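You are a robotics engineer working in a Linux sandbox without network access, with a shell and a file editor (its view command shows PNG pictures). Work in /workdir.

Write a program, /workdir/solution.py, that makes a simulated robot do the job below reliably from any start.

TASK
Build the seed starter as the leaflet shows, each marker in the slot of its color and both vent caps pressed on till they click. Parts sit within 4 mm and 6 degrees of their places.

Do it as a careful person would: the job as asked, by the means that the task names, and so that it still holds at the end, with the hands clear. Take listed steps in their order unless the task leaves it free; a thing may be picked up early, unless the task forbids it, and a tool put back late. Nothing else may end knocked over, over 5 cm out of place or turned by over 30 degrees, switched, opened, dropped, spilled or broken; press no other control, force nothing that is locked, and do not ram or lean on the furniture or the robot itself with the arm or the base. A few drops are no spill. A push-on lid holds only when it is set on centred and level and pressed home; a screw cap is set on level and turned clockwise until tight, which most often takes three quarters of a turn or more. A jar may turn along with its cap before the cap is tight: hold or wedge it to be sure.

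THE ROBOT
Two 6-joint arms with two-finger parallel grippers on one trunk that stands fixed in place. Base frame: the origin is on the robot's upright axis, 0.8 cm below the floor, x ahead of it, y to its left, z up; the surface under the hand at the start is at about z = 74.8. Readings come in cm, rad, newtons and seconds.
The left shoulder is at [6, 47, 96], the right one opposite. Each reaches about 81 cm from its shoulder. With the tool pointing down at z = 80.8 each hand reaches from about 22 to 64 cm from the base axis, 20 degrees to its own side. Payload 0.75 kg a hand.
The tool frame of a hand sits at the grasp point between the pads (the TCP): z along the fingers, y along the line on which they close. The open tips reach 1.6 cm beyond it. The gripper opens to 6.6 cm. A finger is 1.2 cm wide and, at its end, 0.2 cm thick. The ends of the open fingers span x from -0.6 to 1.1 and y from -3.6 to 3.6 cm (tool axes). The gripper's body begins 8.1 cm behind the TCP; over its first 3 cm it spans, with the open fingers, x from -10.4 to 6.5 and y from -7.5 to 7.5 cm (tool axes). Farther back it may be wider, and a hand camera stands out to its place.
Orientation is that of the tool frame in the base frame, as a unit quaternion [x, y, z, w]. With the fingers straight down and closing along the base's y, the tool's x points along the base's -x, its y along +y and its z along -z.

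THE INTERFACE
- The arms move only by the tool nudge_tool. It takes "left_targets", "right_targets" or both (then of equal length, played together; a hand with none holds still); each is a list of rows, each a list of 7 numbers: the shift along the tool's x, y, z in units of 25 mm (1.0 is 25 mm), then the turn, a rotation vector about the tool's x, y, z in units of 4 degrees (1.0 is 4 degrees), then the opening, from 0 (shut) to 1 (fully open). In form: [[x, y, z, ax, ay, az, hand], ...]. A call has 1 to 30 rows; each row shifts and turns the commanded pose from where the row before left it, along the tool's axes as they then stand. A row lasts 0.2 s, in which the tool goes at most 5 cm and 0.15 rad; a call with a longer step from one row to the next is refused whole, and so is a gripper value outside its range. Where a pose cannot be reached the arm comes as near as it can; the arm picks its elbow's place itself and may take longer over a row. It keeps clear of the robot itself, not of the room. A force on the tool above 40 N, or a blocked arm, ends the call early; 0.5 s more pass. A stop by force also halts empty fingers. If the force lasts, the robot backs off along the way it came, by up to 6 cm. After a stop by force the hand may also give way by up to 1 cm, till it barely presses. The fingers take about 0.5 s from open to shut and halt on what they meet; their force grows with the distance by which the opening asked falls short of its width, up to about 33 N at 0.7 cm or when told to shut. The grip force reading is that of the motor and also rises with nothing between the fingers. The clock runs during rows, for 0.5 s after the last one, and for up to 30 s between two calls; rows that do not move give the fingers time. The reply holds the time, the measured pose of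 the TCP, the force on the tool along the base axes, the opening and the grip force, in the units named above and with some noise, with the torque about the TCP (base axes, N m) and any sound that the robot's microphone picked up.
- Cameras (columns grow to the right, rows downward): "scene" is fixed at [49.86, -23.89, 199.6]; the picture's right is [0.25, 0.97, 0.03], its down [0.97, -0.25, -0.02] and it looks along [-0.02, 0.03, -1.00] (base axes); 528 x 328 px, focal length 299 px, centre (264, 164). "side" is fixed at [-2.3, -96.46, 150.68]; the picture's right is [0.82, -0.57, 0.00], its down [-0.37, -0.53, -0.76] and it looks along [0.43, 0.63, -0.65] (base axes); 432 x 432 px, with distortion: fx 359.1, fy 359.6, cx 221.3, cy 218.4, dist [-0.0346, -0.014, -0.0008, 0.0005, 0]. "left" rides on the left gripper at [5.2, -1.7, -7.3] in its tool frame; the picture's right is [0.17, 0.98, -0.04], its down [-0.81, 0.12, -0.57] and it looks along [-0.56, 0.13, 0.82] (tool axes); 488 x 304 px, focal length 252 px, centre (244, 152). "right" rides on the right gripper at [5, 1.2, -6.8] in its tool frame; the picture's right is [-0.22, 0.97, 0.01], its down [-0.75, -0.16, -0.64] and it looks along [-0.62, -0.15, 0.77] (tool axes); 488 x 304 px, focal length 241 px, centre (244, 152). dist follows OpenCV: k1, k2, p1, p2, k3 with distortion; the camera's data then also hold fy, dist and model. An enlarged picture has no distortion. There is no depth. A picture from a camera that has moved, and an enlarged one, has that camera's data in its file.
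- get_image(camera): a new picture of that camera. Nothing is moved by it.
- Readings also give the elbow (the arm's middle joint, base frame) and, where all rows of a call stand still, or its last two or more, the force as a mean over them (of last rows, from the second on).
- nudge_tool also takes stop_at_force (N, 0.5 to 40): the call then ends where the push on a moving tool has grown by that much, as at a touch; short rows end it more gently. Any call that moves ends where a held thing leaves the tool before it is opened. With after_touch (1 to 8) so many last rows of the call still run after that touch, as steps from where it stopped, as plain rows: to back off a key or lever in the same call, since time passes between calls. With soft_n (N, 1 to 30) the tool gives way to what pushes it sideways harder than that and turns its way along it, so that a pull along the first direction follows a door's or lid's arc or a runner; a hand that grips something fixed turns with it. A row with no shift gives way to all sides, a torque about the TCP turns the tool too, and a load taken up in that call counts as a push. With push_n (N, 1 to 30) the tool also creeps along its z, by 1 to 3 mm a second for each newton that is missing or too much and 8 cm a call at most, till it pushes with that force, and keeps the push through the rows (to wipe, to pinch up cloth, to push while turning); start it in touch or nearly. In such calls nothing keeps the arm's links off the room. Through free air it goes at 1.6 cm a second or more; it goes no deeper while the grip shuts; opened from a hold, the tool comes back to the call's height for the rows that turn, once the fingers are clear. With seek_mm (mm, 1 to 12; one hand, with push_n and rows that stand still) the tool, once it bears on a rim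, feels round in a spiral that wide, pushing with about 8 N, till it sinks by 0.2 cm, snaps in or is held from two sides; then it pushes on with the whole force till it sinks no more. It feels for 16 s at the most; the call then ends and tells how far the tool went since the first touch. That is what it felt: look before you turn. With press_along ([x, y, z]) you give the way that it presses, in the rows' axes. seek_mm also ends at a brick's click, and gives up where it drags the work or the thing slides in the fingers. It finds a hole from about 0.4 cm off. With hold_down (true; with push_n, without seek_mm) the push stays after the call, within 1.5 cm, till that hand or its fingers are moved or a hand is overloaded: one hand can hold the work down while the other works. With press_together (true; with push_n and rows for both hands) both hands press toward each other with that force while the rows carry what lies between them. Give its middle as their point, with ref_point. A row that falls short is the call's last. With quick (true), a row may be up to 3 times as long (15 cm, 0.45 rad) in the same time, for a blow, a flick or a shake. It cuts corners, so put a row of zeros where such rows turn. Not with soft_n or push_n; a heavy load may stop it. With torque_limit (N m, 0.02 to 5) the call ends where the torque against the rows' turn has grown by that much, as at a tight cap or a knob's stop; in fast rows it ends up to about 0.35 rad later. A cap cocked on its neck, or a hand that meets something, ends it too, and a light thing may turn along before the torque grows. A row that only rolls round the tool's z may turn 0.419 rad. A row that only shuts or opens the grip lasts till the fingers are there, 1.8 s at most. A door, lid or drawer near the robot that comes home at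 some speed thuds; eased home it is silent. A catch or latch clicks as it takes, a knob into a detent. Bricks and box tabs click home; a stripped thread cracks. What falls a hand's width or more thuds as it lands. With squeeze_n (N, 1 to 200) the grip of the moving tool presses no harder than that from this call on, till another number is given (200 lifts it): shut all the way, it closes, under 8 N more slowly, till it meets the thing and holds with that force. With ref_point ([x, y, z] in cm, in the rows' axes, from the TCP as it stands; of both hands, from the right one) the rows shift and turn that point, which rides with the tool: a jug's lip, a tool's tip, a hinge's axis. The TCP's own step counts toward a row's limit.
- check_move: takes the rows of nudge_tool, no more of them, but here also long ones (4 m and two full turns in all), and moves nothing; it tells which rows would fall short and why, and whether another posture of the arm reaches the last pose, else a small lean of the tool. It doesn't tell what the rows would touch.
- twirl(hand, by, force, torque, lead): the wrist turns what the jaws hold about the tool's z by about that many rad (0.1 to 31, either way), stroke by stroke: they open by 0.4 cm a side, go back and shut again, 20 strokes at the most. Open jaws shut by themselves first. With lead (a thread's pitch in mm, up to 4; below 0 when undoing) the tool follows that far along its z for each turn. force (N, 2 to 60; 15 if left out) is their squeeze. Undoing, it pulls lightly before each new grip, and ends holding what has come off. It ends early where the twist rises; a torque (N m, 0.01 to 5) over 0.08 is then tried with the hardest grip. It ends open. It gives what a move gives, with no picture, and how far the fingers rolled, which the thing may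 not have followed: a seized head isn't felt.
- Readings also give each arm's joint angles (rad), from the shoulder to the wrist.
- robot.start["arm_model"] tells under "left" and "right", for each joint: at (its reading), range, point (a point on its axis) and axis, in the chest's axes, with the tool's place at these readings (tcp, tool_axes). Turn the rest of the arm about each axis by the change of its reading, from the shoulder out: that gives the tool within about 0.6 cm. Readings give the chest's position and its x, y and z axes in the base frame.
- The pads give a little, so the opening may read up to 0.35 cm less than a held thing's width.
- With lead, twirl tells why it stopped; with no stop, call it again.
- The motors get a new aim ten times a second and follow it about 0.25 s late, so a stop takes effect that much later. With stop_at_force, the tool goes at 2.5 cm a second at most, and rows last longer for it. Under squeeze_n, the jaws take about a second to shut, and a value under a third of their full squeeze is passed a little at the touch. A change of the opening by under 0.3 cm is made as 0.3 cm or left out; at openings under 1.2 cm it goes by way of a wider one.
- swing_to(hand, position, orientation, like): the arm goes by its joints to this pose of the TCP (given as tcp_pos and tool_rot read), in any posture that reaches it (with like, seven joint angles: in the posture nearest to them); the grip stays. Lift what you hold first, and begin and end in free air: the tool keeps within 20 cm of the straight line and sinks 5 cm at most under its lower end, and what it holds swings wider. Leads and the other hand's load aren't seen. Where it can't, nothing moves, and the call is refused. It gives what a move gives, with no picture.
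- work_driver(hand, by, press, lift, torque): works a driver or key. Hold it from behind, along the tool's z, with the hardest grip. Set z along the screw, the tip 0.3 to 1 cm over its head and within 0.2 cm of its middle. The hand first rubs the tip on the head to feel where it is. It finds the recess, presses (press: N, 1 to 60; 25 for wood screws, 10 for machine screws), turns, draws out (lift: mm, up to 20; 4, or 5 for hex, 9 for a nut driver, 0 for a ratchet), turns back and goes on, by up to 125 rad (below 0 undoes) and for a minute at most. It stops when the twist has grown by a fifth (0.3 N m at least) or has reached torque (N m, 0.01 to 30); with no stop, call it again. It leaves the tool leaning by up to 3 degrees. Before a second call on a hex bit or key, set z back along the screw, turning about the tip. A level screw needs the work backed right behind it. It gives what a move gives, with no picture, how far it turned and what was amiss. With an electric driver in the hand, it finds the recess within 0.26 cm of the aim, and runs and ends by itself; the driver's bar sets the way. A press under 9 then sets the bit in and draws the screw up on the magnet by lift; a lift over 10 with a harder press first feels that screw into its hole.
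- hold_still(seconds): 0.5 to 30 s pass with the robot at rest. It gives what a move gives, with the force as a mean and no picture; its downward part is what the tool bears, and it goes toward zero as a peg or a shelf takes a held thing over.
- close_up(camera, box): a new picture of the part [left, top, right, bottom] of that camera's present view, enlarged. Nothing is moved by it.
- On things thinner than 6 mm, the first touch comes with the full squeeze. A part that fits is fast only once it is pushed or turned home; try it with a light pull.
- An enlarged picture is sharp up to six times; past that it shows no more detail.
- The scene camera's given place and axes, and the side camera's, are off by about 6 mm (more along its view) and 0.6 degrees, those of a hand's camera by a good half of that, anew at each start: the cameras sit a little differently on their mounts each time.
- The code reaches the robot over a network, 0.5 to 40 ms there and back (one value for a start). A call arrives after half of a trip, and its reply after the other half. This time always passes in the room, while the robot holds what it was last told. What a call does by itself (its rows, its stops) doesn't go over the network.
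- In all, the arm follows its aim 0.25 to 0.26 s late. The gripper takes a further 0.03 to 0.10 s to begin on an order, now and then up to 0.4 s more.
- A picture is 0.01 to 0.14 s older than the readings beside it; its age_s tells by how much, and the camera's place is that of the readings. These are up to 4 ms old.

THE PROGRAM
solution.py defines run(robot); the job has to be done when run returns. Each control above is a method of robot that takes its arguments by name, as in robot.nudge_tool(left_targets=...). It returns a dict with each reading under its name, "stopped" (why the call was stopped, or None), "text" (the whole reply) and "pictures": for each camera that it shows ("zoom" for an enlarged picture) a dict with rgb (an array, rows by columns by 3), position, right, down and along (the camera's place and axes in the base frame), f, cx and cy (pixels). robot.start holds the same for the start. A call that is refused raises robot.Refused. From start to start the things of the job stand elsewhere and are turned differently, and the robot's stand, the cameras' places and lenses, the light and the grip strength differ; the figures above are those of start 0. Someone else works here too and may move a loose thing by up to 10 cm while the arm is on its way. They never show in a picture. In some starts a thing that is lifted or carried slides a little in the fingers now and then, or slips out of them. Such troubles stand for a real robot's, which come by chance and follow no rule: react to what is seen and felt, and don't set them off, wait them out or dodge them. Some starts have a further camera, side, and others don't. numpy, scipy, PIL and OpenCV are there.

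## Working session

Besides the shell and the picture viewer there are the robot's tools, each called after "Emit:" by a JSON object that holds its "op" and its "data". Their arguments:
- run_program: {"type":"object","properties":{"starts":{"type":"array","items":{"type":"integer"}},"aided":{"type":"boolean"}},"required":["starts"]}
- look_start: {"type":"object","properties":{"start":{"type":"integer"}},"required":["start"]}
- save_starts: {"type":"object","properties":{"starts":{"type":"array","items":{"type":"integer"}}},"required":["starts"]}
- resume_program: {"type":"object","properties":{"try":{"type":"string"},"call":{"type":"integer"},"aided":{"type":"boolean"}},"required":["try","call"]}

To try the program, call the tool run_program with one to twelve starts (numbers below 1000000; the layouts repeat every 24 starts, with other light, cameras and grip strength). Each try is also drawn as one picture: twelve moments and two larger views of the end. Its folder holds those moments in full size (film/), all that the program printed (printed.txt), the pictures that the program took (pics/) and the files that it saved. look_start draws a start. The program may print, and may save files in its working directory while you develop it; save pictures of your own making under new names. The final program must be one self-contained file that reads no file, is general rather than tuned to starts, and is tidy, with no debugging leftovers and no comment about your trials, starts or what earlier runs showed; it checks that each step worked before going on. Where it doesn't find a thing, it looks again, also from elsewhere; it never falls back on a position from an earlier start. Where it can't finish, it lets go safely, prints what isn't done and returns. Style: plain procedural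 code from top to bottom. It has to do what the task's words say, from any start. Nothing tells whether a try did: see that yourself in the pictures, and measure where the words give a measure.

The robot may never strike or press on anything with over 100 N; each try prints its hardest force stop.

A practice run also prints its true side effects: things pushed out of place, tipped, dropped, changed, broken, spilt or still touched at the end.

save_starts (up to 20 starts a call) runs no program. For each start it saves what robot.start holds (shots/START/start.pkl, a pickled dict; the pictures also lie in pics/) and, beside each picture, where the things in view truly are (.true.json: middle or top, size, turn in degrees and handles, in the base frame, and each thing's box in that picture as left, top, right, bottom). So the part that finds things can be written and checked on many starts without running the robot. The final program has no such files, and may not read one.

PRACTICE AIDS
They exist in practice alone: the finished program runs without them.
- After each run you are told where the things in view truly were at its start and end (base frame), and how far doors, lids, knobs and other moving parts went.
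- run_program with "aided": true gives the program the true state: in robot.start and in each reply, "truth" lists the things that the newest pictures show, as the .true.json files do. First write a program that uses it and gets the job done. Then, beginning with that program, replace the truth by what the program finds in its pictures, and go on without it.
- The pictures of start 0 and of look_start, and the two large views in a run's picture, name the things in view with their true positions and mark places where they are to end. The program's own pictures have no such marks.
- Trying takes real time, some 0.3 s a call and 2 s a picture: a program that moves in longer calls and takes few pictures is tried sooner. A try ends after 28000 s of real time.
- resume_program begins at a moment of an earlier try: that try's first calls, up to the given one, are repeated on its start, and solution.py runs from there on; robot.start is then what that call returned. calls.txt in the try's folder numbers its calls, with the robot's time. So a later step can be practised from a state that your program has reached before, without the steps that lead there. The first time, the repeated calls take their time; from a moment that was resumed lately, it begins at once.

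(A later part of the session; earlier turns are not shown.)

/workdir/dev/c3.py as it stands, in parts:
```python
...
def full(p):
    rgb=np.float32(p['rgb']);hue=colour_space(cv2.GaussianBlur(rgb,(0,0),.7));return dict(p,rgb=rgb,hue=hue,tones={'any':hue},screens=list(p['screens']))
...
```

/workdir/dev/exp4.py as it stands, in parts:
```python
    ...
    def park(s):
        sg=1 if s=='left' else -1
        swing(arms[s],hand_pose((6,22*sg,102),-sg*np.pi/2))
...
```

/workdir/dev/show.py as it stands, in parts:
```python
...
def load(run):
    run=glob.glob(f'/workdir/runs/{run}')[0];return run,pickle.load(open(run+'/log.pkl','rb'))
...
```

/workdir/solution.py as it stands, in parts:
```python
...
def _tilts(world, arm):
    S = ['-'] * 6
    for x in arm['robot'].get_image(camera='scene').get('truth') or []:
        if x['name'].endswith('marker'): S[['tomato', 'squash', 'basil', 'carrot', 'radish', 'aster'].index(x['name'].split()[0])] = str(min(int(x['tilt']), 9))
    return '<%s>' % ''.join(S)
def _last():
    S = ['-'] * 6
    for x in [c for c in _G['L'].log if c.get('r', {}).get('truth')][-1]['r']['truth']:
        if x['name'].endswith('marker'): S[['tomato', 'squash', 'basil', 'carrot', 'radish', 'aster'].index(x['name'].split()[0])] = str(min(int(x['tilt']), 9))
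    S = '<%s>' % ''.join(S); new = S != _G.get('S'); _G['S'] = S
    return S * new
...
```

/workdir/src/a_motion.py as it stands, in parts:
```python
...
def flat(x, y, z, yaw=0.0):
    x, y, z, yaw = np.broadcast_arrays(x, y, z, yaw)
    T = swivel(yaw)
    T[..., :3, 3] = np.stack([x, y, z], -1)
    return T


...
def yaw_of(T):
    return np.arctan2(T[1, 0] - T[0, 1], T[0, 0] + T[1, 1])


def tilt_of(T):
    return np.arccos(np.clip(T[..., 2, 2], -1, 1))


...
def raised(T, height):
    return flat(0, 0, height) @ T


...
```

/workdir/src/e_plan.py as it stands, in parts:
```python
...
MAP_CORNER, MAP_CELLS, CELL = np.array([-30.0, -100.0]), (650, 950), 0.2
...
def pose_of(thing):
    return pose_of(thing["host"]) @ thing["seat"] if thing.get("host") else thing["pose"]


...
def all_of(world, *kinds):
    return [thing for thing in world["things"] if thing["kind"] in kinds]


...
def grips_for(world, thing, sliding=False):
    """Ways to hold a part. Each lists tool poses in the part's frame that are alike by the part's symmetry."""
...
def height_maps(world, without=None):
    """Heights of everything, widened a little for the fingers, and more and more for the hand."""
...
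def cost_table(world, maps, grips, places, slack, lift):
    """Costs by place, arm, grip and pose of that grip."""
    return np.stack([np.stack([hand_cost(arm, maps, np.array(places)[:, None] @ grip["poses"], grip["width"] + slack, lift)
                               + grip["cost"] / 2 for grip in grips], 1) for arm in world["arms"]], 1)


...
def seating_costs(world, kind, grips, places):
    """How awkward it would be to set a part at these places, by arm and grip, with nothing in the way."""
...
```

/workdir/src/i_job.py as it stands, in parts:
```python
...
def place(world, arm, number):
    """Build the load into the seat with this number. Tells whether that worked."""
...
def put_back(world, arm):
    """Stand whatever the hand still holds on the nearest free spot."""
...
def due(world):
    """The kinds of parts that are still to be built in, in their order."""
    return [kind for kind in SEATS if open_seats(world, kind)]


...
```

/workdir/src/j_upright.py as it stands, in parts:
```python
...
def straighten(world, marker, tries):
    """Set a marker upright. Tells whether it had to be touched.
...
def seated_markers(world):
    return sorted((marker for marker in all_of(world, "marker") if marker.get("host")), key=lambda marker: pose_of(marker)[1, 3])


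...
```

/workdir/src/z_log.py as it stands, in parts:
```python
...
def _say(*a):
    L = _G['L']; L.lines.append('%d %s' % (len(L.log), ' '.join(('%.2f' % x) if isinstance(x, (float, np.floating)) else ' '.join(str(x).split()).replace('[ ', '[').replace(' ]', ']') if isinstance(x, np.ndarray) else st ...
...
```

```bash
cd /workdir && cat src/e_plan.py
```

```text
# ---------------------------------------------------------------- planning grips and paths

# For each kind of part, in the leaflet's order: what takes it, where, at what height, and how deep it goes in.
SEATS = {
    "leg": ("reservoir", SOCKETS, 0.3, 1.5), "deck": ("reservoir", [(0, 0)], 4.35, 1.2),
    "pot": ("deck", HOLES, -3.87, 4.37), "marker": ("deck", SLOTS, 0.5, 1.18),
    "dome": ("deck", [(0, 0)], 0.5, 0.6), "cap": ("dome", RINGS, 7.25, 0.8),
}
APPROACH = {kind: (MARKER_HEIGHT if kind == "dome" else seat[3]) + 2 for kind, seat in SEATS.items()}
# A pot is held so far down that it has to be let go a little above its seat.
DROP = {"pot": 1.0}
PINCH = np.array([0.3, 0.0, 0.9])
HOVER = pose(-4.5 * UP)
KNUCKLES = np.array([(0, 2.3, -9), (0, -2.3, -9)])
RELAY_COST = 2.0
MAP_CORNER, MAP_CELLS, CELL = np.array([-30.0, -100.0]), (650, 950), 0.2
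HAND_BODY = np.array([(x, y, -7.9) for x in (-1.9, 0, 1.9) for y in np.linspace(-7.5, 7.5, 9)]
                     + [(x, y, z) for x, z in ((-11, -13), (-10.5, -9.6), (-8.5, -9.6), (-6.5, -9.6), (-4, -9.6)) for y in (-2.3, 0, 2.3)]
                     + [(x, y, z) for x in (4, 6.2) for y in (-2.5, 0, 2.5) for z in (-6.8, -9)]
                     + [(x, y, z) for x in (-2.6, 0, 2.6) for y in (-5, -2.5, 0, 2.5, 5) for z in (-5.5,)]
                     + [(x, y, z) for x in (-3, 3) for y in (-3, 3) for z in (-14, -20)])


# Where the pads pinch a part to lift it or to slide it, the turn of the hand, the width between the pads, a drawback.
CROSSWISE, BY_THE_TIPS = np.pi / 2, 1.5
HOLDS = {
    "leg": [((0, 0, 3.25), 0, 1.4, 0), ((0, 0, 3.65), 0, 1.4, BY_THE_TIPS), ((0, 0, 4.6), 0, 0.84, 5)],
    "pot": [((0, 0, 4.6), 0, 4.9, 0), ((0, 0, 5.4), 0, 5.0, 0.7), ((0, 0, 5.75), 0, 5.0, BY_THE_TIPS)],
    "cap": [((0, 0, 1.0), 0, 3.1, 0), ((0, 0, 0.95), 0, 3.1, BY_THE_TIPS)],
    "marker": [((0, 0, 4.6), 0, 0.3, 0)],
    "deck": [((0, 0, 1.55), 0, 0.8, 0), ((0, 0, 1.55), CROSSWISE, 5.0, 0.6)],
    "dome": [((0, 0, 8.3), 0, 1.5, 0), ((0, 0, 8.3), CROSSWISE, 4.3, 0.5)],
}
# A marker that lies flat is taken by the edges of its head, with the very ends of the fingers.
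BY_THE_EDGES = ((0, 0, 4.6), CROSSWISE, 3.0, 0)
TOW_HOLDS = {
    "reservoir": [((x, 9.1, 1.9), 0, 0.6, abs(x) / 25) for x in (-9, -4.5, 0, 4.5, 9)]
    + [((12.6, y, 1.9), CROSSWISE, 0.6, abs(y) / 25) for y in (-6.5, 0, 6.5)],
    "deck": HOLDS["deck"] + [((x, y, 1.55), yaw, width, 0.3) for x, y in SLOTS[:3] for yaw, width in ((0, 1.0), (CROSSWISE, 1.9))],
    "dome": HOLDS["dome"] + [((*RINGS[0], 8.2), yaw, 2.2, 0.6) for yaw in np.arange(0, 6.2, 0.52)],
}


def pose_of(thing):
    return pose_of(thing["host"]) @ thing["seat"] if thing.get("host") else thing["pose"]


def put(thing, T):
    """Note where a thing is; whatever it is built into goes with it."""
    if thing.get("host"):
        put(thing["host"], T @ inv(thing["seat"]))
    else:
        thing["pose"] = T


def all_of(world, *kinds):
    return [thing for thing in world["things"] if thing["kind"] in kinds]


def loose(world, *kinds):
    return [thing for thing in all_of(world, *kinds) if not thing.get("host")]


def host_for(world, kind):
    return all_of(world, SEATS[kind][0])[0]


def seat_poses(world, kind):
    _, places, height, _ = SEATS[kind]
    return [sized(world, flat(x, y, height)) for x, y in places]


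def open_seats(world, kind):
    filled = [thing["number"] for thing in all_of(world, kind) if thing.get("host")]
    return [number for number in range(len(SEATS[kind][1])) if number not in filled and not (kind == "cap" and world["capped"])]


def is_lying(thing):
    return tilt_of(pose_of(thing)) > 0.8


def suits(thing, number):
    return thing["kind"] != "marker" or thing["colour"] == COLOURS[number]


def symmetries(kind):
    return swivel(np.arange(24) * np.pi / 12 if kind in ("leg", "pot", "cap") else np.array([0, np.pi]))


def grips_for(world, thing, sliding=False):
    """Ways to hold a part. Each lists tool poses in the part's frame that are alike by the part's symmetry."""
    kind, lying = thing["kind"], is_lying(thing)
    leans = np.arange(-5, 11 if sliding else 7) if kind in LARGE else np.arange(-7, 14) if lying else np.r_[-6:7, 7:9.1:0.5]
    leans = np.r_[-21:-8, leans, 14:22] if tilt_of(thing["pose"]) > 1.75 else leans
    best_view = {"leg": 0.3, "marker": 0.2, "cap": 0.2}.get(kind, 0.1)
    holds = [BY_THE_EDGES] if lying and kind == "marker" else (TOW_HOLDS if sliding else HOLDS)[kind]
    grips = []
    for (point, yaw, width, drawback), lean in itertools.product(holds, leans / 8):
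        grip = hand_pose(np.multiply(point, world["scale"]), yaw, lean) @ pose(-PINCH - 0.4 * (drawback >= BY_THE_TIPS) * UP)
        if holds == [BY_THE_EDGES]:
            grip[1, 3] += np.sign(lean) * (0.03 - (np.sign(lean) * carry(grip, finger_points(0))[:, 1]).max())
        blind = kind in ("leg", "marker") and lean < 0
        wobbly = kind == "dome" and world["capped"] and yaw != CROSSWISE
        slant = (2.5 if sliding or lying or kind in AMOUNTS else 6) * (lean - best_view) ** 2
        grips.append({"poses": symmetries(kind) @ grip, "width": width * world["scale"], "cost": drawback + blind + 2 * wobbly + min(slant, 5)})
    return grips


def map_cells(points):
    return ((points[..., :2] - MAP_CORNER) / CELL).round().astype(np.int32).clip(0, np.array(MAP_CELLS, np.int32) - 1)


def map_value(grid, points):
    cells = map_cells(points)
    return grid[cells[..., 0], cells[..., 1]]


def paint(grid, corners, value):
    return cv2.fillConvexPoly(grid, cv2.convexHull(map_cells(corners)[:, ::-1].copy()), float(value))


def widened(grid, reach):
    return cv2.dilate(grid, cv2.getStructuringElement(cv2.MORPH_ELLIPSE, (2 * round(reach / CELL) + 1,) * 2))


def lumps_of(world, thing):
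    return [carry(pose_of(thing), lump * world["scale"]) for lump in LUMPS[thing["kind"]]]


def footprint(world):
    return np.vstack([lump for thing in world["things"] for lump in lumps_of(world, thing)])


def map_room(world, leaflet):
    """Heights of what is fixed. The hands stay near the robot and the part of the table on which things have stood."""
    corners = np.vstack([world["corners"], footprint(world)])
    trunk = block(20, 59, [83.5], x=-5)
    room = paint(np.full(MAP_CELLS, world["table"], np.float32), trunk, 83.5)
    if leaflet is not None:
        a, b, c, _ = cv2.boxPoints(cv2.minAreaRect(np.float32(leaflet[:, :2])))
        back = max([unit(b - a), unit(a - b), unit(c - b), unit(b - c)], key=lambda way: way[0])
        depth = (np.moveaxis(np.indices(MAP_CELLS), 0, -1) * CELL + MAP_CORNER) @ back - (leaflet[:, :2] @ back).min()
        sheet = paint(np.zeros(MAP_CELLS, np.uint8), np.vstack([leaflet[:, :2], leaflet[:, :2] + 25 * back]), 1)
        room += np.float32(sheet * np.clip(1.2 * depth, 0, 25))
    open_air = paint(np.ones(MAP_CELLS, np.uint8), np.vstack([corners, trunk]), 0)
    room[cv2.distanceTransform(open_air, cv2.DIST_L2, 3) * CELL > 10] = 130
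    world["room"] = room


def height_maps(world, without=None):
    """Heights of everything, widened a little for the fingers, and more and more for the hand."""
    heights = np.zeros(MAP_CELLS, np.float32)
    lumps = [lump for thing in world["things"] if thing is not without for lump in lumps_of(world, thing)]
    for lump in sorted(lumps, key=lambda lump: lump[:, 2].max()):
        paint(heights, lump, lump[:, 2].max())
    return [widened(np.maximum(heights, world["room"]), reach) for reach in (0.2, 0.7, 1.4)]


def headroom(heights, poses, points):
    points = carry_all(poses, points)
    return (points[..., 2] - map_value(heights, points)).min(-1)


def finger_points(opening):
    shares = np.array([0, 0.12, 0.25, 0.4, 0.6, 0.8, 1])[:, None, None]
    return np.vstack([((1 - shares) * part["corners"][:4] + shares * part["corners"][4:]).reshape(-1, 3) for part in finger_shape(opening)])


def trunk_room(poses):
    """How far the hand is above the margin that the robot keeps around its trunk."""
    knuckles = carry_all(poses, KNUCKLES)
    return np.where(knuckles[..., 0] < 22.6, knuckles[..., 2] - 92, np.inf).min(-1)


def shortfall(arm, poses):
    """How far an arm stays from tool poses that it cannot take."""
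    return apart(poses, tool_at(arm, np.clip(angles_for(arm, poses, LOWEST[2]), LOWEST, HIGHEST))) + np.clip(-trunk_room(poses), 0, None)


def strain(arm, poses):
    """How awkward tool poses are for an arm; endless where it cannot take them."""
    q = angles_for(arm, poses)
    room = np.minimum(q - LOWEST, HIGHEST - q)
    cost = 6 * (np.clip(0.35 - room, 0, None) ** 2).sum(-1) + 0.05 * q[..., 3] ** 2 + 0.02 * q[..., 5] ** 2 + 1.5 * burden(q)[..., 3] ** 2
    return np.where((room.min(-1) < 0) | (trunk_room(poses) < 0), np.inf, cost)


def failed_near(arm, poses, radius):
    """Whether something went wrong before at about these tool poses."""
    return np.any([apart(T, poses) < radius for T in arm["failures"][-6:]], axis=0)


def hand_cost(arm, maps, poses, opening, lift):
    """Cost of working at these tool poses with the jaws so far open, and of lifting from them."""
    cost = np.maximum.reduce([strain(arm, poses), strain(arm, poses @ HOVER), strain(arm, raised(poses, lift))])
    cost += 8 * poses[..., 2, 1] ** 2
    able = np.isfinite(cost)
    if able.any():
        fingers, body = finger_points(min(opening, FULL_OPENING)), np.vstack([HAND_BODY, carry(HOVER, HAND_BODY)])
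        clear = (headroom(maps[0], poses[able], fingers) > 0.05) & (headroom(maps[2], poses[able], body) > 0.5)
        tight = (headroom(maps[1], poses[able], fingers) < 0.05) * 0.5 + (headroom(maps[2], poses[able], fingers) < 0.05) * 0.15
        cost[able] += np.where(clear, tight, np.inf) + 0.6 * failed_near(arm, poses[able], 4)
    return cost


def cost_table(world, maps, grips, places, slack, lift):
    """Costs by place, arm, grip and pose of that grip."""
    return np.stack([np.stack([hand_cost(arm, maps, np.array(places)[:, None] @ grip["poses"], grip["width"] + slack, lift)
                               + grip["cost"] / 2 for grip in grips], 1) for arm in world["arms"]], 1)


def best_transfer(world, thing, grips, start, end, place):
    """The cheapest arm and grip for taking a thing to a place, given the cost tables of both ends."""
    total = start.min(-1) + end.min(-1)
    a, g = np.unravel_index(total.argmin(), total.shape)
    return {"cost": total[a, g], "thing": thing, "arm": world["arms"][a], "grip": grips[g]["poses"][start[a, g].argmin()],
            "width": grips[g]["width"], "place": place}


def free_spots(world, thing, maps):
    """Poses in which a thing can rest on the table with room around it: standing, and lying if it lies now."""
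    kind, spots = thing["kind"], []
    vacant = (maps[2] < world["table"] + 0.2) & (world["top"] > 0)
    for rest in RESTS[kind] if is_lying(thing) else [np.eye(4)]:
        half = abs(carry(rest, LUMPS[kind][0])).max(0) * world["scale"] + 0.8 * (kind not in LARGE)
        x, y, yaw = np.meshgrid(np.arange(20, 70, 2.5), np.arange(-70, 60, 2.5), np.arange(0, 6.2, 0.52) if np.ptp(half[:2]) > 0.5 else 0)
        feet = flat(x.ravel(), y.ravel(), world["table"], yaw.ravel())
        under = carry_all(feet, np.array([(u, v, 0) for u in np.linspace(-1, 1, 13) for v in np.linspace(-1, 1, 9)]) * half)
        spots += list(feet[map_value(vacant, under).all(-1)] @ sized(world, rest))
    return np.reshape(spots, (-1, 4, 4))


def plan_relay(world, thing, place, coming=()):
    """Plan to set a small thing on a free spot from which some arm can take it to the place, past the things to come."""
    maps, grips = height_maps(world, thing), grips_for(world, thing)
    later = height_maps(dict(world, things=[*world["things"], *coming]), thing)
    spots = free_spots(world, thing, later)
    if not len(spots):
        return None
    way = size((spots - pose_of(thing))[:, :2, 3]) + size((spots - place)[:, :2, 3])
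    nearest = np.argsort(way + 25 * tilt_of(spots))[:400]
    start = cost_table(world, maps, grips, [pose_of(thing)], 1.8, 3)[0]
    end = cost_table(world, maps, grips, [place], 0.8, APPROACH[thing["kind"]])[0].min(-1)
    between = cost_table(world, later, grips, spots[nearest], 1.8, 3)
    total = 0.6 * (start.min(-1) + between.min(-1)).min((1, 2)) + (end + between.min(-1)).min((1, 2)) + way[nearest] / 60
    plan = best_transfer(world, thing, grips, start, between[total.argmin()], spots[nearest[total.argmin()]])
    return dict(plan, cost=total.min()) if np.isfinite(total.min()) else None


def plan_slide(world, thing, cost_at):
    """Plan to slide a large part to where cost_at is low, and name the small things in the way. None if it had better stay."""
    half = np.vstack(LUMPS[thing["kind"]]).max(0)[:2] * world["scale"]
    x, y, yaw = np.meshgrid(np.r_[-16:5, -0.5, 0.5] * 1.5, np.r_[-12:13, -0.5, 0.5] * 1.5, np.r_[-7:8, -0.5, 0.5] * 0.2)
    moves = np.c_[x.ravel(), y.ravel(), yaw.ravel()]
    ways = np.r_[thing["pose"][:2, 3], yaw_of(thing["pose"])] + np.linspace(0, 1, 9)[:, None] * moves[:, None]
    ways = flat(ways[..., 0], ways[..., 1], world["table"], ways[..., 2])
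    jutting = sum(~map_value(world["top"], carry_all(ways[:, -1], block(*half - inset, [0]))).all(-1) for inset in (1.5, 2.5, 3.5, 4.2))
    able = ~moves.any(1) | (jutting < 4)
    ways, cost = ways[able], (size(moves * [1, 1, 15]) / 25 + moves.any(1) * 2 + jutting)[able]
    others, backward, blocks = [other for other in loose(world, *LUMPS) if other is not thing], inv(ways), []
    for other in others:
        beyond = abs(carry_all(backward, lumps_of(world, other)[0])[..., :2]) - half + 1
        gaps = size(beyond.clip(0)).min(-1) - 1
        blocks.append(gaps.min(1) < min(1.3 if other["kind"] in AMOUNTS else 0.8, gaps[0, 0] - 0.1))
        cost += np.where(blocks[-1], RELAY_COST if other["kind"] in AMOUNTS and can_take(world, other) else np.inf, 0)
    able = np.isfinite(cost)
    cost[able] += cost_at(ways[able, -1])
    grips = grips_for(world, thing, sliding=True)
    for index in np.argsort(cost)[:min(able.sum(), 100)]:
        if np.allclose(ways[index, 0], ways[index, -1]):
            break
        staying = [other for other, blocked in zip(others, blocks) if not blocked[index]]
        table = cost_table(world, height_maps(dict(world, things=staying)), grips, ways[index], 1.8, 1).max(0)
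        a, g, k = np.unravel_index(table.argmin(), table.shape)
        if table.min() < 2.5:
            return {"thing": thing, "arm": world["arms"][a], "grip": grips[g]["poses"][k], "width": grips[g]["width"],
                    "way": ways[index], "blocking": [other for other, blocked in zip(others, blocks) if blocked[index]]}
    return None


def can_take(world, thing, coming=()):
    maps = height_maps(dict(world, things=[*world["things"], *coming]), thing)
    return cost_table(world, maps, grips_for(world, thing), [pose_of(thing)], 1.8, 3).min() < (2.5 if coming else np.inf)


def seating_costs(world, kind, grips, places):
    """How awkward it would be to set a part at these places, by arm and grip, with nothing in the way."""
    costs = np.zeros(places.shape[:-2] + (2, len(grips)))
    for (a, arm), (g, grip) in itertools.product(enumerate(world["arms"]), enumerate(grips)):
        if kind in AMOUNTS:
            x, y, z = np.moveaxis(places[..., None, :3, 3], -1, 0)
            poses = flat(x, y, z, np.arctan2(y - arm["shoulder"][1], x - arm["shoulder"][0])) @ grip["poses"][0]
        else:
            poses = places[..., None, :, :] @ grip["poses"]
        costs[..., a, g] = np.maximum(strain(arm, poses), strain(arm, raised(poses, APPROACH[kind]))).min(-1) + grip["cost"] / 2
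    return costs


def building_cost(world, sites):
    """How hard the rest of the job would be with the reservoir at each of these sites."""
    total, frames = np.zeros(len(sites)), {"reservoir": sites}
    for kind, (host, *_) in SEATS.items():
        seats, things = frames[host][:, None] @ seat_poses(world, kind), [thing for thing in loose(world, kind) if not is_lying(thing)]
        frames[kind], costs = seats[:, 0], np.zeros((len(sites), len(things), seats.shape[1]))
        if not things:
            continue
        grips = grips_for(world, things[0])
        ends = seating_costs(world, kind, grips, flat(1, 0, 0) @ seats)
        for row, thing in enumerate(things):
            start = cost_table(world, height_maps(world, thing), grips, [thing["pose"]], 1.8, 3)[0].min(-1)
            nearest = np.argmin([size(arm["shoulder"] - thing["pose"][:3, 3]) for arm in world["arms"]])
            detour = 2 * (ends[:, :, nearest].min(2) + RELAY_COST) if kind in LARGE else 2 * ends.min((2, 3)) + RELAY_COST
            costs[:, row] = np.minimum((ends + start).min((2, 3)), np.inf if kind == "marker" else detour).clip(0, 40)
            costs[:, row, [not suits(thing, number) for number in range(seats.shape[1])]] = 99
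        total += [table[linear_sum_assignment(table)].sum() for table in costs]
    return total


def clear_for(world, slide, site):
    """Plan to move a small thing that is in the way of a slide, or that the finished build would put out of reach. Else the slide."""
    track = [dict(slide["thing"], pose=T) for T in slide["way"]] if slide else []
    for thing in loose(world, *AMOUNTS):
        build = {"kind": "dome" if thing["kind"] == "cap" else "deck", "pose": raised(site, 5.5 * world["scale"])}
        blocking = slide and any(thing is other for other in slide["blocking"])
        if blocking or not can_take(world, thing, [build]):
            relay = plan_relay(world, thing, raised(site, 8), track + [build])
            if relay:
                return relay
    return None if slide and slide["blocking"] else slide


def plan_site(world):
    """Plan the next move that brings the reservoir and the parts within good reach. None when they are."""
    reservoir = all_of(world, "reservoir")[0]
    slide = plan_slide(world, reservoir, lambda sites: building_cost(world, sites))
    return clear_for(world, slide, slide["way"][-1] if slide else reservoir["pose"])


def plan_transfers(world, thing):
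    """The best plan for taking a thing straight to each of the open seats of its kind."""
    kind, maps, grips = thing["kind"], height_maps(world, thing), grips_for(world, thing)
    numbers = open_seats(world, kind)
    places = [raised(pose_of(host_for(world, kind)) @ seat_poses(world, kind)[number], DROP.get(kind, 0)) for number in numbers]
    start = cost_table(world, maps, grips, [thing["pose"]], 1.8, 3)[0]
    ends = cost_table(world, maps, grips, places, 0.8, APPROACH[kind])
    return [dict(best_transfer(world, thing, grips, start, end, place), number=number) for number, end, place in zip(numbers, ends, places)]


def plan_detour(world, direct):
    """A first move that makes an awkward transfer easier, or None."""
    thing, place = direct["thing"], direct["place"]
    if thing["kind"] in LARGE and thing["pose"][2, 3] < world["table"] + 0.8:
        maps, grips = height_maps(world, thing), grips_for(world, thing)
        end = cost_table(world, maps, grips, [place], 0.8, APPROACH[thing["kind"]])[0].min(-1)
        slide = plan_slide(world, thing, lambda poses: (cost_table(world, maps, grips, poses, 1.8, 3).min(-1) + end).min((1, 2)).clip(0, 40))
        return slide and clear_for(world, slide, all_of(world, "reservoir")[0]["pose"])
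    relay = (thing["kind"] != "marker" or is_lying(thing)) and plan_relay(world, thing, place)
    return relay if relay and relay["cost"] + RELAY_COST < direct["cost"] else None


def plan_among(world, things):
    """Plan the next move toward building one of these parts in. The awkward ones go first, while there is most room."""
    plans = [plan_transfers(world, thing) for thing in things]
    costs = [[min(plan["cost"], 2 * RELAY_COST) if suits(plan["thing"], plan["number"]) else 99 for plan in row] for row in plans]
    matched = [plans[row][column] for row, column in zip(*linear_sum_assignment(costs)) if costs[row][column] < 99] if plans else []
    for plan in sorted(matched, key=lambda plan: (plan["cost"] < 1.5 * RELAY_COST and plan["arm"]["parked"], -plan["cost"])):
        detour = plan["cost"] > 1.5 * RELAY_COST and plan_detour(world, plan)
        if detour or np.isfinite(plan["cost"]):
            return detour or plan
    return None


def plan_next(world, kind):
    """Plan the next move for this kind of part. What has fallen or is left on the build comes first, unless it is hemmed in."""
    things = loose(world, kind)
    strays = [thing for thing in things if thing["pose"][2, 3] > world["table"] + 3.5 or thing.get("fallen")]
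    return plan_among(world, strays) or (len(strays) < len(things) and plan_among(world, things))
```

```bash
cd /workdir && cat src/a_motion.py && sed -n 294,312p src/i_job.py
```

```text
"""Builds the seed starter: legs, deck, pots, markers, dome and vent caps go onto the reservoir in that order.

Lengths are in cm, angles in rad; a pose is a 4 x 4 matrix in the base frame unless said otherwise.
"""
import itertools
import re

import cv2
import numpy as np
from scipy.ndimage import gaussian_filter
from scipy.optimize import least_squares, linear_sum_assignment
from scipy.spatial.transform import Rotation

# ---------------------------------------------------------------- poses

UP = np.array([0.0, 0.0, 1.0])


def unit(v):
    v = np.asarray(v, float)
    return v / (np.linalg.norm(v, axis=-1, keepdims=True) + 1e-12)


def size(v):
    return np.linalg.norm(v, axis=-1)


def wrap(angle, period=2 * np.pi):
    return (angle + period / 2) % period - period / 2


def pose(shift=(0, 0, 0), turn=(0, 0, 0)):
    T = np.eye(4)
    T[:3, :3] = cv2.Rodrigues(np.array(turn, float))[0]
    T[:3, 3] = shift
    return T


def swivel(angle, axis=2):
    """Poses turned about one axis, as many as there are angles."""
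    T = np.tile(np.eye(4), np.shape(angle) + (1, 1))
    i, j = (axis + 1) % 3, (axis + 2) % 3
    T[..., i, i] = T[..., j, j] = np.cos(angle)
    T[..., j, i], T[..., i, j] = np.sin(angle), -np.sin(angle)
    return T


def flat(x, y, z, yaw=0.0):
    x, y, z, yaw = np.broadcast_arrays(x, y, z, yaw)
    T = swivel(yaw)
    T[..., :3, 3] = np.stack([x, y, z], -1)
    return T


def inv(T):
    return np.linalg.inv(T)


def carry(T, points):
    return np.asarray(points, float) @ T[:3, :3].T + T[:3, 3]


def carry_all(poses, points):
    return points @ np.swapaxes(poses[..., :3, :3], -1, -2) + poses[..., None, :3, 3]


def turn_of(T):
    return Rotation.from_matrix(T[..., :3, :3]).as_rotvec()


def twist(T):
    return np.concatenate([T[..., :3, 3], turn_of(T)], -1)


def yaw_of(T):
    return np.arctan2(T[1, 0] - T[0, 1], T[0, 0] + T[1, 1])


def tilt_of(T):
    return np.arccos(np.clip(T[..., 2, 2], -1, 1))


def apart(a, b):
    """How far two poses differ, in cm at the edge of a large part."""
    return size(twist(inv(a) @ b) * [1, 1, 1, 12, 12, 12])


def raised(T, height):
    return flat(0, 0, height) @ T


def hand_pose(point, yaw, lean=0.0):
    """Tool pose with level jaws; the fingers point down and, by lean, toward the heading yaw."""
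    return flat(*point, yaw) @ swivel(np.pi - lean, 1)


# ---------------------------------------------------------------- arms

# Angles of an arm: heading, slope of the upper arm, bend of the elbow, roll, pitch and spin of the hand.
LOWEST = np.array([-2.6, -1.2, 0.3, -2.3, 0.17, -2.85])
HIGHEST = np.array([2.6, 1.412, 2.7, 2.3, 2.1, 2.85])
# How far an arm may be from its readings: joint offsets, sag, shift of the shoulder, shift and turn of the tool.
ARM_DOUBT = np.array([0.03] * 5 + [0.1] + [0.02] * 4 + [0.3] * 3 + [0.15] * 3 + [0.01] * 3)
FULL_OPENING = 6.6


def make_arm(robot, side):
    model = robot.start["arm_model"][side]
    shoulder, elbow, wrist = np.array(model["point"])[[1, 3, 5]]
    arm = {"robot": robot, "side": side, "shoulder": shoulder + robot.start["chest position"],
           "links": size([elbow - shoulder, wrist - elbow, model["tcp"] - wrist]),
           "errors": np.zeros(len(ARM_DOUBT)), "play": np.array([5, 14, 8, 2, 2, 5]) / 1000,
           "opening": FULL_OPENING, "load": None, "hold": None, "gauge": 0.0, "parked": False, "direction": 0,
           "sounds": [], "failures": []}
    take_readings(arm, robot.start)
    arm["aim"] = arm["q"]
    return arm


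def forward(arm, q):
    upper, fore, hand = (pose(length * UP) for length in arm["links"])
    q = np.moveaxis(q, -1, 0)
    return (pose(arm["shoulder"]) @ swivel(q[0]) @ swivel(q[1], 1) @ upper @ swivel(q[2], 1) @ fore
            @ swivel(q[3]) @ swivel(q[4], 1) @ hand @ swivel(q[5]))


def inverse(arm, T, least_bend=0.0):
    """Angles for tool poses, elbow up. Out of reach, the arm points toward the pose with the least bend."""
    upper, fore, hand = arm["links"]
    x, y, z = np.moveaxis(T[..., :3, 3] - hand * T[..., :3, 2] - arm["shoulder"], -1, 0)
    heading = np.arctan2(y, x)
    bend = np.arccos(np.clip((x * x + y * y + z * z - upper ** 2 - fore ** 2) / (2 * upper * fore), -1, np.cos(least_bend)))
    slope = np.arctan2(np.hypot(x, y), z) - np.arctan2(fore * np.sin(bend), upper + fore * np.cos(bend))
    M = swivel(-slope - bend, 1) @ swivel(-heading) @ T
    return np.stack([heading, slope, bend, np.arctan2(M[..., 1, 2], M[..., 0, 2]), tilt_of(M),
                     np.arctan2(M[..., 2, 1], -M[..., 2, 0])], -1)


def burden(q):
    """The pull of gravity on each joint, 1 at its worst."""
    _, slope, bend, roll, pitch, _ = np.moveaxis(q, -1, 0)
    out, rise = np.sin(slope + bend), np.cos(slope + bend)
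    return np.stack([0 * out, 0.6 * np.sin(slope) + 0.4 * out, out, -out * np.sin(roll) * np.sin(pitch),
                     out * np.cos(roll) * np.cos(pitch) + rise * np.sin(pitch), 0 * out], -1)


def joint_errors(q, errors):
    return errors[:6] + burden(q) * np.r_[0, errors[6:10], 0]


def tool_at(arm, q=None, errors=None):
    """Where the tool truly is when the motors read q."""
    q, errors = arm["q"] if q is None else q, arm["errors"] if errors is None else errors
    return pose(errors[10:13]) @ forward(arm, q + joint_errors(q, errors)) @ pose(errors[13:16], errors[16:19])


def angles_for(arm, T, least_bend=0.0):
    errors = arm["errors"]
    q = inverse(arm, pose(-errors[10:13]) @ T @ inv(pose(errors[13:16], errors[16:19])), least_bend)
    return q - joint_errors(q - joint_errors(q, errors), errors)


def lead(arm, q, direction):
    """How far the motors' aim has to run ahead of joints that are to move in the given directions."""
    load = burden(q)
    return load * [0, -0.026, -0.006, 0, 0, 0] + direction * arm["play"] * np.where(np.arange(6) == 1, load / 0.85, 1)


def take_readings(arm, reply):
    side = arm["side"]
    arm["q"] = inverse(arm, pose(reply[side + "_tcp_pos"], Rotation.from_quat(reply[side + "_tool_rot"]).as_rotvec()))
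    arm["width"], arm["joints"] = reply[side + "_width"], reply[side + "_joint angles"]
    arm["force"] = np.array(reply.get(side + "_mean force", reply[side + "_force"]))


def anchor(arm):
    """Give the motors their aim outright, where it is no longer known from the steps so far."""
    T = forward(arm, arm["aim"])
    try:
        take_readings(arm, arm["robot"].swing_to(hand=arm["side"], position=T[:3, 3].tolist(),
                                                 orientation=Rotation.from_matrix(T[:3, :3]).as_quat().tolist(), like=arm["joints"]))
    except arm["robot"].Refused:
        arm["aim"] = inverse(arm, raised(T, -1))


def send(arm, aims, **options):
    """Lead the motors' aim through these angles, one row each. Tells whether all rows ran."""
    rows, last = [], forward(arm, arm["aim"])
    for T in forward(arm, np.array(aims)):
        step = twist(inv(last) @ T)
        for left in range(int(max(size(step[:3]) / 4.9, size(step[3:]) / 0.145)) + 1, 0, -1):
            step = twist(inv(last) @ T) / left
            rows.append([*(step[:3] / 2.5).tolist(), *(np.degrees(step[3:]) / 4).tolist(), float(arm["opening"] / FULL_OPENING)])
            last = last @ pose(step[:3], step[3:])
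    arm["parked"] = False
    for first in range(0, len(rows), 30):
        reply = arm["robot"].nudge_tool(**{arm["side"] + "_targets": rows[first:first + 30]}, **options)
        take_readings(arm, reply)
        arm["sounds"] += re.findall(r"\b(?:snap|click|pop)\b", "".join(re.findall("heard.*", reply["text"])))
        if reply["stopped"] or "out of reach" in reply["text"] or "push_n" in options:
            arm["aim"], arm["direction"] = arm["q"] + lead(arm, arm["q"], 0), 0
            if "now the measured one" not in reply["text"]:
                anchor(arm)
            return False
    arm["aim"] = aims[-1]
    return True


def follow(arm, path, touching=False, start=None):
    """Take the joints through a path of angles, allowing for their friction. A miss in free air corrects later aims."""
    at, aims = arm["q"] if start is None else start, []
    for q in path:
        moving = abs(q - at) > 0.0015
        arm["direction"], at = np.where(moving, np.sign(q - at), arm["direction"]), np.where(moving, q, at)
        aims.append(q + lead(arm, q, arm["direction"]))
    done = send(arm, aims + aims[-1:])
    if done and not touching:
        miss = arm["q"] - path[-1]
        arm["aim"] = arm["aim"] + 0.6 * miss / max(1, abs(miss).max() / 0.025)
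    return done


def line(start, goal, count=12):
    shares = np.linspace(0, 1, count)[:, None]
    poses = np.tile(start, (count, 1, 1))
    poses[:, :3, :3] = start[:3, :3] @ Rotation.from_rotvec(shares * turn_of(inv(start) @ goal)).as_matrix()
    poses[:, :3, 3] += shares * (goal[:3, 3] - start[:3, 3])
    return poses


def paced(arm, poses, stride):
    """Angles, row by row, that pass through the poses at up to stride cm a row with a gentle start and end."""
    angles = np.clip(angles_for(arm, poses, LOWEST[2]), LOWEST - 0.1, HIGHEST + 0.03)
    steps = twist(inv(poses[:-1]) @ poses[1:])
    run = np.r_[0, np.cumsum(np.maximum(size(steps[:, :3]), 30 * np.maximum(size(steps[:, 3:]), 0.6 * abs(np.diff(angles, axis=0)).max(1))))]
    speeds = [1.0]
    while sum(speeds) * stride / 3 < run[-1]:
        count = len(speeds) + 1
        speeds = [min(k + 1, count - k, 3) for k in range(count)]
    at = np.cumsum(speeds) / sum(speeds) * run[-1]
    return list(np.column_stack([np.interp(at, run, column) for column in angles.T]))


def glide(arm, *goals, stride=1.5, touching=False):
    """Move the tool in straight lines from goal to goal."""
    stops = [tool_at(arm), *goals]
    return follow(arm, [q for a, b in zip(stops, stops[1:]) for q in paced(arm, line(a, b), stride)], touching)


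def settle(arm, goal, tolerance=0.2):
    for _ in range(3):
        miss = twist(inv(goal) @ tool_at(arm))
        if (size(miss[:3]) < tolerance and size(miss[3:]) < tolerance / 8) or arm["force"][2] > 18:
            break
        glide(arm, goal)


def shift(arm, *steps, stride=0.4):
    """Move on by these steps without turning, which is the finest motion that the arm has."""
    tool, aims = tool_at(arm), []
    start = pose(-forward(arm, angles_for(arm, tool))[:3, 3]) @ forward(arm, arm["aim"])
    for step in steps:
        count = int(size(step) / stride) + 1
        for _ in range(count):
            tool = pose(step / count) @ tool
            aims.append(inverse(arm, pose(forward(arm, angles_for(arm, tool))[:3, 3]) @ start))
        aims.append(aims[-1])
    return send(arm, aims)


def ease(arm, change, rows):
    """Move the motors' aim on by these angles."""
    return send(arm, [arm["aim"] + change * min(row / rows, 1) for row in range(1, rows + 2)])


def sink(arm, depth, change=0):
    """Lower the hand a little in one swing, the smoothest motion that the arm has; the angles change by so much besides."""
    tool = tool_at(arm)
    arm["aim"] = arm["aim"] + angles_for(arm, raised(tool, -depth)) - angles_for(arm, tool) + change
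    anchor(arm)


def sway(arm, point, step, turn=0.0):
    """The change of angles by which the wrist alone moves a point of the hand by a small level step and turns it about the upright."""
    tool, turned = tool_at(arm), tool_at(arm, arm["q"] + 1e-3 * np.eye(6)[3:])
    slopes = np.c_[(carry_all(turned, point[None])[:, 0] - carry(tool, point))[:, :2], 12 * turn_of(turned @ inv(tool))[:, 2]] / 1e-3
    return np.r_[0, 0, 0, np.linalg.lstsq(slopes.T, np.r_[step[:2], 12 * turn], rcond=0.1)[0]]


def jaw_width(arm):
    return arm["gauge"] if arm["load"] else arm["width"]


def set_grip(arm, opening, squeeze=200):
    arm["opening"] = min(opening, FULL_OPENING)
    send(arm, [arm["aim"]] * 4, squeeze_n=squeeze)


def measure_play(arm):
    """Rock all joints to and fro to learn how much motion their friction swallows."""
    middle, lags = arm["aim"], []
    for direction in (1, -1, 1):
        send(arm, [middle + direction * 0.01 * k for k in (1, 2, 3, 4, 4)])
        lags.append(arm["aim"] - arm["q"])
    expected = lead(arm, middle, 1) - lead(arm, middle, -1)
    arm["play"][:3] *= np.clip(((lags[0] + lags[2]) / 2 - lags[1]) / expected, 0.5, 1.8)[:3]


    """Set the load into its seat; if it lands on the rim, feel for the way in. Tells whether it is down."""
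    kind = arm["load"]["kind"]
    depth = SEATS[kind][3] * world["scale"]
    if kind == "dome":
        over = home_in(world, arm, arm["hold"], raised(target, MARKER_HEIGHT * world["scale"] + 0.4), 0.12)
    else:
        over = step_over(world, arm, raised(target, APPROACH[kind]) @ inv(arm["hold"]))
    if not (over and home_in(world, arm, arm["hold"], raised(target, depth), 0.15 if kind == "pot" else 0.055)):
        return False
    if kind == "pot":
        depth -= 0.4
        glide(arm, raised(target, depth - 1.1) @ inv(arm["hold"]), stride=0.7, touching=True)
        _say('   deeper', miss_of(arm, target)[:3], arm["force"].round())
    if gap_to(arm, target) < depth - 0.25:
        glide(arm, raised(target, DROP.get(kind, 0) - 0.4) @ inv(arm["hold"]), stride=0.7, touching=True)
        _say('   down', miss_of(arm, target)[:3], arm["force"].round())
    for attempt in range(0 if kind in ("pot", "marker") else 3):
        level = gap_to(arm, target)
        if holding(arm) and not clicked(arm) and level > GAPS[kind]:
```

```bash
cd /workdir && ./pp 091 | head -60; ./xx 091; ./pp 090 | head -50; ./xx 090; cat dev/x7.py
```

```text
oranger 1.90 5.50 [20 -10] -1.30 -5.60 [40 10 -16] -5.60 [17 5 -20] 1.70 5.50 [36 31 -15] -1.60 -5.50 [45 46 11 -14] 1.50 XX <-23206>
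pinkr -0.30 XX
redr 2.80 5.40 [36 10 -4] -1.40 -5.60 [41 25 -14] 1.80 5.40 [39 30 -13] -1.20 -5.90 [36 0 -5] 1.00 XX <123206>
bluel XX
yellowl 1.90 4.70 [55 -3] -0.50 XX <006206>
limel -5.50 [53 35 27 16 -26] 2.40 5.70 [37 8 -25] -2.60 -5.30 [34 16 -2 -15] 1.40 2.90 5.80 [41 14 -10] -1.90 XX <00220->
oranger 1.60 5.40 [45 37 -10] -1.20 -5.60 [34 -15] 1.20 5.40 [19 -12] -1.40 -5.50 [19 -13] 0.90 XX <-02106>
pinkr -0.20 XX
redr 1.20 5.30 [30 -12] -1.30 -5.70 [31 4 -9] 0.80 5.40 [16 0 -12] -1.40 -5.90 [31 -8] -5.80 [36 2 -12] 1.10 XX <10200->
bluel XX
yellowl -0.50 XX <102006>
limel -1.80 -5.10 [38 38 -12] 2.00 5.70 [40 -16] -1.90 -5.20 [33 -9] 0.70 XX <06006-> XX <06006-> END real 617 cpu 47
<-23206>

<123206>

<006206>
<00220->
<-02106>

<10200->

<102006>
<06006->
<06006->

oranger 1.90 5.50 [39@49 16@27 -10@5] -1.30 -5.60 [48@59 14@28 5@20] -5.60 [53@62 33@40 -2@15] 1.10 5.40 [41@52 14@23 6@20] 5.40 [53@62 19@27 19@28 -13@0] -1.80
pinkr -0.20
redr 3.00 5.40 [32@40 18@28 19@30 0@12] -0.60
bluer 5.30 [23@40 33@47 12@27 49@26 44@17 -57@-4] -5.80 [29@42 18@32 19@33 20@35 0@18] 1.00 5.10 [23@56 -26@52] 4.30 [6@39] 4.80 [24@55 -47@37] 4.90 [61@60 -71@36] 4.90 [48@71 20@49 17@45 53@31 -11@12] -1.00
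yellowl 2.50 5.50 [47@45 23@30 11@21 -13@4] 5.40 [56@56 49@48 14@26 -20@-3] -2.10 -5.60 [41@53 7@25] -5.60 [57@71 29@45 8@28 -4@19] 0.50
limel -5.40 [53@67 32@37 31@36 6@19] -5.40 [38@51 10@25 6@22] -5.40 [53@61 37@42 36@41 4@18] -5.40 [46@61 10@28 10@28 9@28 -3@14] 0.30 XX <-00666> END real 439 cpu 32
<-00666>
import sys;sys.path.insert(0,'/workdir/dev')
from show import *
for r in sys.argv[1:]:
    run,L=load(r.replace('_','_start'));w=pickle.loads(L['worlds'][-1][1]);w['room']=np.full(MAP_CELLS,w['table'],np.float32);w.setdefault('capped',False)
    if due(w):continue
    o=[]
    for m in seated_markers(w):
        s=m['colour'][0]
        for inward,rise,ww in((0,.9,dict(w,things=[t for t in w['things'] if t['kind'] not in('dome','cap')])),(0,5.5,w),(7,5.5,w)):
            grips=grips_for(ww,m);place=pose_of(m['host'])@flat(0,-inward*np.sign(m['seat'][1,3]),rise)@m['seat']
            c=cost_table(ww,height_maps(ww,m),grips,[place],4,3)[0];a,g,k=np.unravel_index(c.argmin(),c.shape)
            s+=' %.0f/%.1f'%(c.min(),np.pi-tilt_of(grips[g]['poses'][0]))
        o.append(s)
    R=pose_of(all_of(w,'reservoir')[0]);print(r,R[:2,3].round(),round(yaw_of(R),1),'|'.join(o))
```

```bash
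cd /workdir && ./ed <<'E'
ed('j', 'min(4.2 * left, 0.16) * np.eye(6)[5], 3)', 'min(2.4 * left + 0.01, 0.12) * np.eye(6)[5], 4)',
 'for _ in range(5):\n        left = side * slot', 'for _ in range(7):\n        left = side * slot',
 '0.006 + 0.001 * attempt', '0.003 + 0.001 * attempt')
E
cat > dev/x3.py <<'E'
def _x(world, arm, host, seat):
    put_back(world, arm)
    for m in seated_markers(world): straighten(world, m, 6); _say('XX', _last())
    park(world, arm); _say('XX', _tilts(world, arm))
E
./mkh 071_124 1052 1070 ""; ls runs | grep -E 'start1[0-2][0-9]$' | tr '\n' ' '
```

```text
047_start100 047_start101 047_start102 047_start103 047_start104 047_start105 048_start106 048_start107 048_start108 048_start109 048_start110 048_start111 049_start112 049_start113 049_start114 049_start115 049_start116 049_start117 050_start112 051_start112 052_start112 052_start118 052_start119 052_start120 052_start121 052_start122 053_start118 054_start118 055_start118 056_start118 057_start118 058_start118 059_start118 060_start118 061_start112 062_start119 063_start119 064_start119 065_start119 066_start119 067_start119 068_start119 069_start119 070_start121 071_start123 071_start124 071_start125 071_start126 071_start127 071_start128 072_start121 073_start121 074_start121 075_start124 076_start124 077_start124 078_start124 079_start124 080_start124 081_start124 082_start124 083_start124 084_start124 085_start124 086_start124 087_start124 088_start124 089_start124 090_start124 091_start124 
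```

Emit:
{"op": "resume_program", "data": {"try": "071_start124", "call": 1070, "aided": true}}

```text
start 124: the program ran to its end; ended at 1929 s after 272 calls; force stops 0; side effects: none; picture: runs/092_start124/film.png
truly, at the start (base frame, cm): water reservoir middle [57.5, 1.1, 76.4], turned 16.0 degrees; deck leg middle [51.9, -28.4, 77.5], turned -155.0 degrees; deck leg middle [38.4, -20.6, 77.5], turned -106.0 degrees; deck leg middle [36.9, 5.2, 77.5], turned -89.0 degrees; deck leg middle [55.6, -32.1, 77.5], turned -20.0 degrees; pot deck middle [56.6, 48.1, 76.2], turned -179.0 degrees; sown pot middle [27.8, 49.6, 78.0], turned 53.0 degrees; tomato marker middle [43.9, -23.2, 78.5], turned -73.0 degrees; sown pot middle [32.5, 15.5, 78.0], turned 167.0 degrees; squash marker middle [40.3, -11.2, 78.5], turned -73.0 degrees; sown pot middle [40.1, 34.4, 78.0], turned -162.0 degrees; basil marker middle [42.7, -19.2, 78.5], turned -73.0 degrees; sown pot middle [31.7, 34.1, 78.0], turned -58.0 degrees; carrot marker middle [41.5, -15.2, 78.5], turned -73.0 degrees; sown pot middle [52.3, 19.9, 78.0], turned -97.0 degrees; radish marker middle [46.3, -31.2, 78.5], turned -73.0 degrees
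truly, at the end (base frame, cm): water reservoir middle [46.0, 5.3, 76.4], turned 59.0 degrees; deck leg middle [43.6, -5.7, 77.9], turned -148.0 degrees; deck leg middle [37.4, -2.1, 77.9], turned -111.0 degrees; deck leg middle [48.4, 16.4, 77.9], turned -3.0 degrees; deck leg middle [54.6, 12.8, 77.9], turned 85.0 degrees; pot deck middle [46.0, 5.4, 80.6], turned 59.0 degrees; sown pot middle [46.4, 13.0, 78.4], turned 49.0 degrees; tomato marker middle [36.4, 3.3, 82.6], turned -121.0 degrees; sown pot middle [49.1, 3.5, 78.4], turned 179.0 degrees; squash marker middle [39.7, 9.3, 82.6], turned -121.0 degrees; sown pot middle [43.0, 7.2, 78.4], turned -166.0 degrees; basil marker middle [43.4, 14.9, 82.6], turned 58.0 degrees; sown pot middle [39.3, 1.4, 78.4], turned -93.0 degrees; carrot marker middle [48.7, -4.2, 82.6], turned -123.0 degrees; sown pot middle [45.6, -2.3, 78.4], turned -147.0 degrees; radish marker middle [51.9, 1.7, 82.6], turned -121.0 degrees
Not done: 1 x dome not built in
```

```bash
cd /workdir; ./pp 092; cat > dev/x8.py <<'E'
import sys;sys.path.insert(0,'/workdir/dev')
from show import *
for r in sys.argv[1:]:
    try: run,L=load(r)
    except Exception as e: print(r,'nolog');continue
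    w=pickle.loads(L['worlds'][-1][1]);w['room']=np.full(MAP_CELLS,w['table'],np.float32);w.setdefault('capped',False)
    if due(w):print(r,'due');continue
    o=[]
    for m in seated_markers(w):
        ww=dict(w,things=[t for t in w['things'] if t['kind'] not in('dome','cap')])
        grips=grips_for(ww,m);place=raised(pose_of(m),.9)
        c=cost_table(ww,height_maps(ww,m),grips,[place],4,3)[0];a,g,k=np.unravel_index(c.argmin(),c.shape)
        steep=[g for g in grips if tilt_of(g['poses'][0])>2.5]
        v=[cost_table(w,height_maps(w,m),grips,[pose_of(m['host'])@flat(0,-i*np.sign(m['seat'][1,3]),5.5)@m['seat']],4,3).min() for i in (0,7)]
        o.append('%.0f/%.1f %.0f %.0f v%.0f,%.0f'%(c.min(),np.pi-tilt_of(grips[g]['poses'][0]),seating_costs(w,'marker',steep,place[None]).min(),seating_costs(w,'marker',steep,flat(1,0,0)@place[None]).min(),*v))
    R=pose_of(all_of(w,'reservoir')[0]);print(r[-3:],R[:2,3].round(),round(yaw_of(R),1),'|'.join(x for x in o if 'inf' in x))
E
python3 dev/x8.py $(ls runs | grep -E '^(047|048|049|052|071)_start')
```

```text
oranger 1.90 5.50 [23 3 -4] -1.00 -5.60 [29 3 -6] -5.60 [25 -2] 0.60 XX <-23106>
pinkr -0.30 XX
redr 3.30 5.40 [27 9 -6] -0.50 XX <026266>
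bluel XX
yellowl 2.20 5.30 [56 -5] -1.10 -5.60 [39 17 -14] 1.30 5.40 [47 30 3 -9] 5.40 [23 -9] 5.40 [48 15 -11] 5.40 [54 10 0 -13] -1.20 XX <016366>
limel -5.40 [32 32 20 -17] 1.70 5.60 [43 16 2 -11] -1.50 -5.30 [25 -14] 1.00 5.70 [37 -4] -0.00 XX <06036-> XX <06036-> END real 329 cpu 24
047_start100 due
047_start101 due
047_start102 due
047_start103 due
047_start104 due
047_start105 due
106 [39. -3.] 0.2 
048_start107 due
108 [41.  0.] 0.8 
109 [ 35. -12.] 1.4 
110 [40. -9.] 1.2 
111 [42. -3.] 1.3 
049_start112 due
113 [40.  3.] 1.2 
114 [44. -7.] 1.1 
115 [ 44. -14.] 0.7 
116 [40. -0.] 0.3 
117 [42. -2.] 1.5 
112 [45. -5.] -1.9 
118 [42. -6.] -2.9 
119 [45. -5.] -1.8 
120 [38. -6.] 1.2 
121 [44. -5.] 0.3 
122 [43. -8.] 1.6 
123 [43.  0.] -1.9 
124 [47.  5.] 1.0 inf/0.7 inf inf v2,0
125 [41.  1.] -2.7 
126 [40. -1.] 1.1 
127 [38.  3.] 1.6 
128 [38. -0.] 1.2 
```

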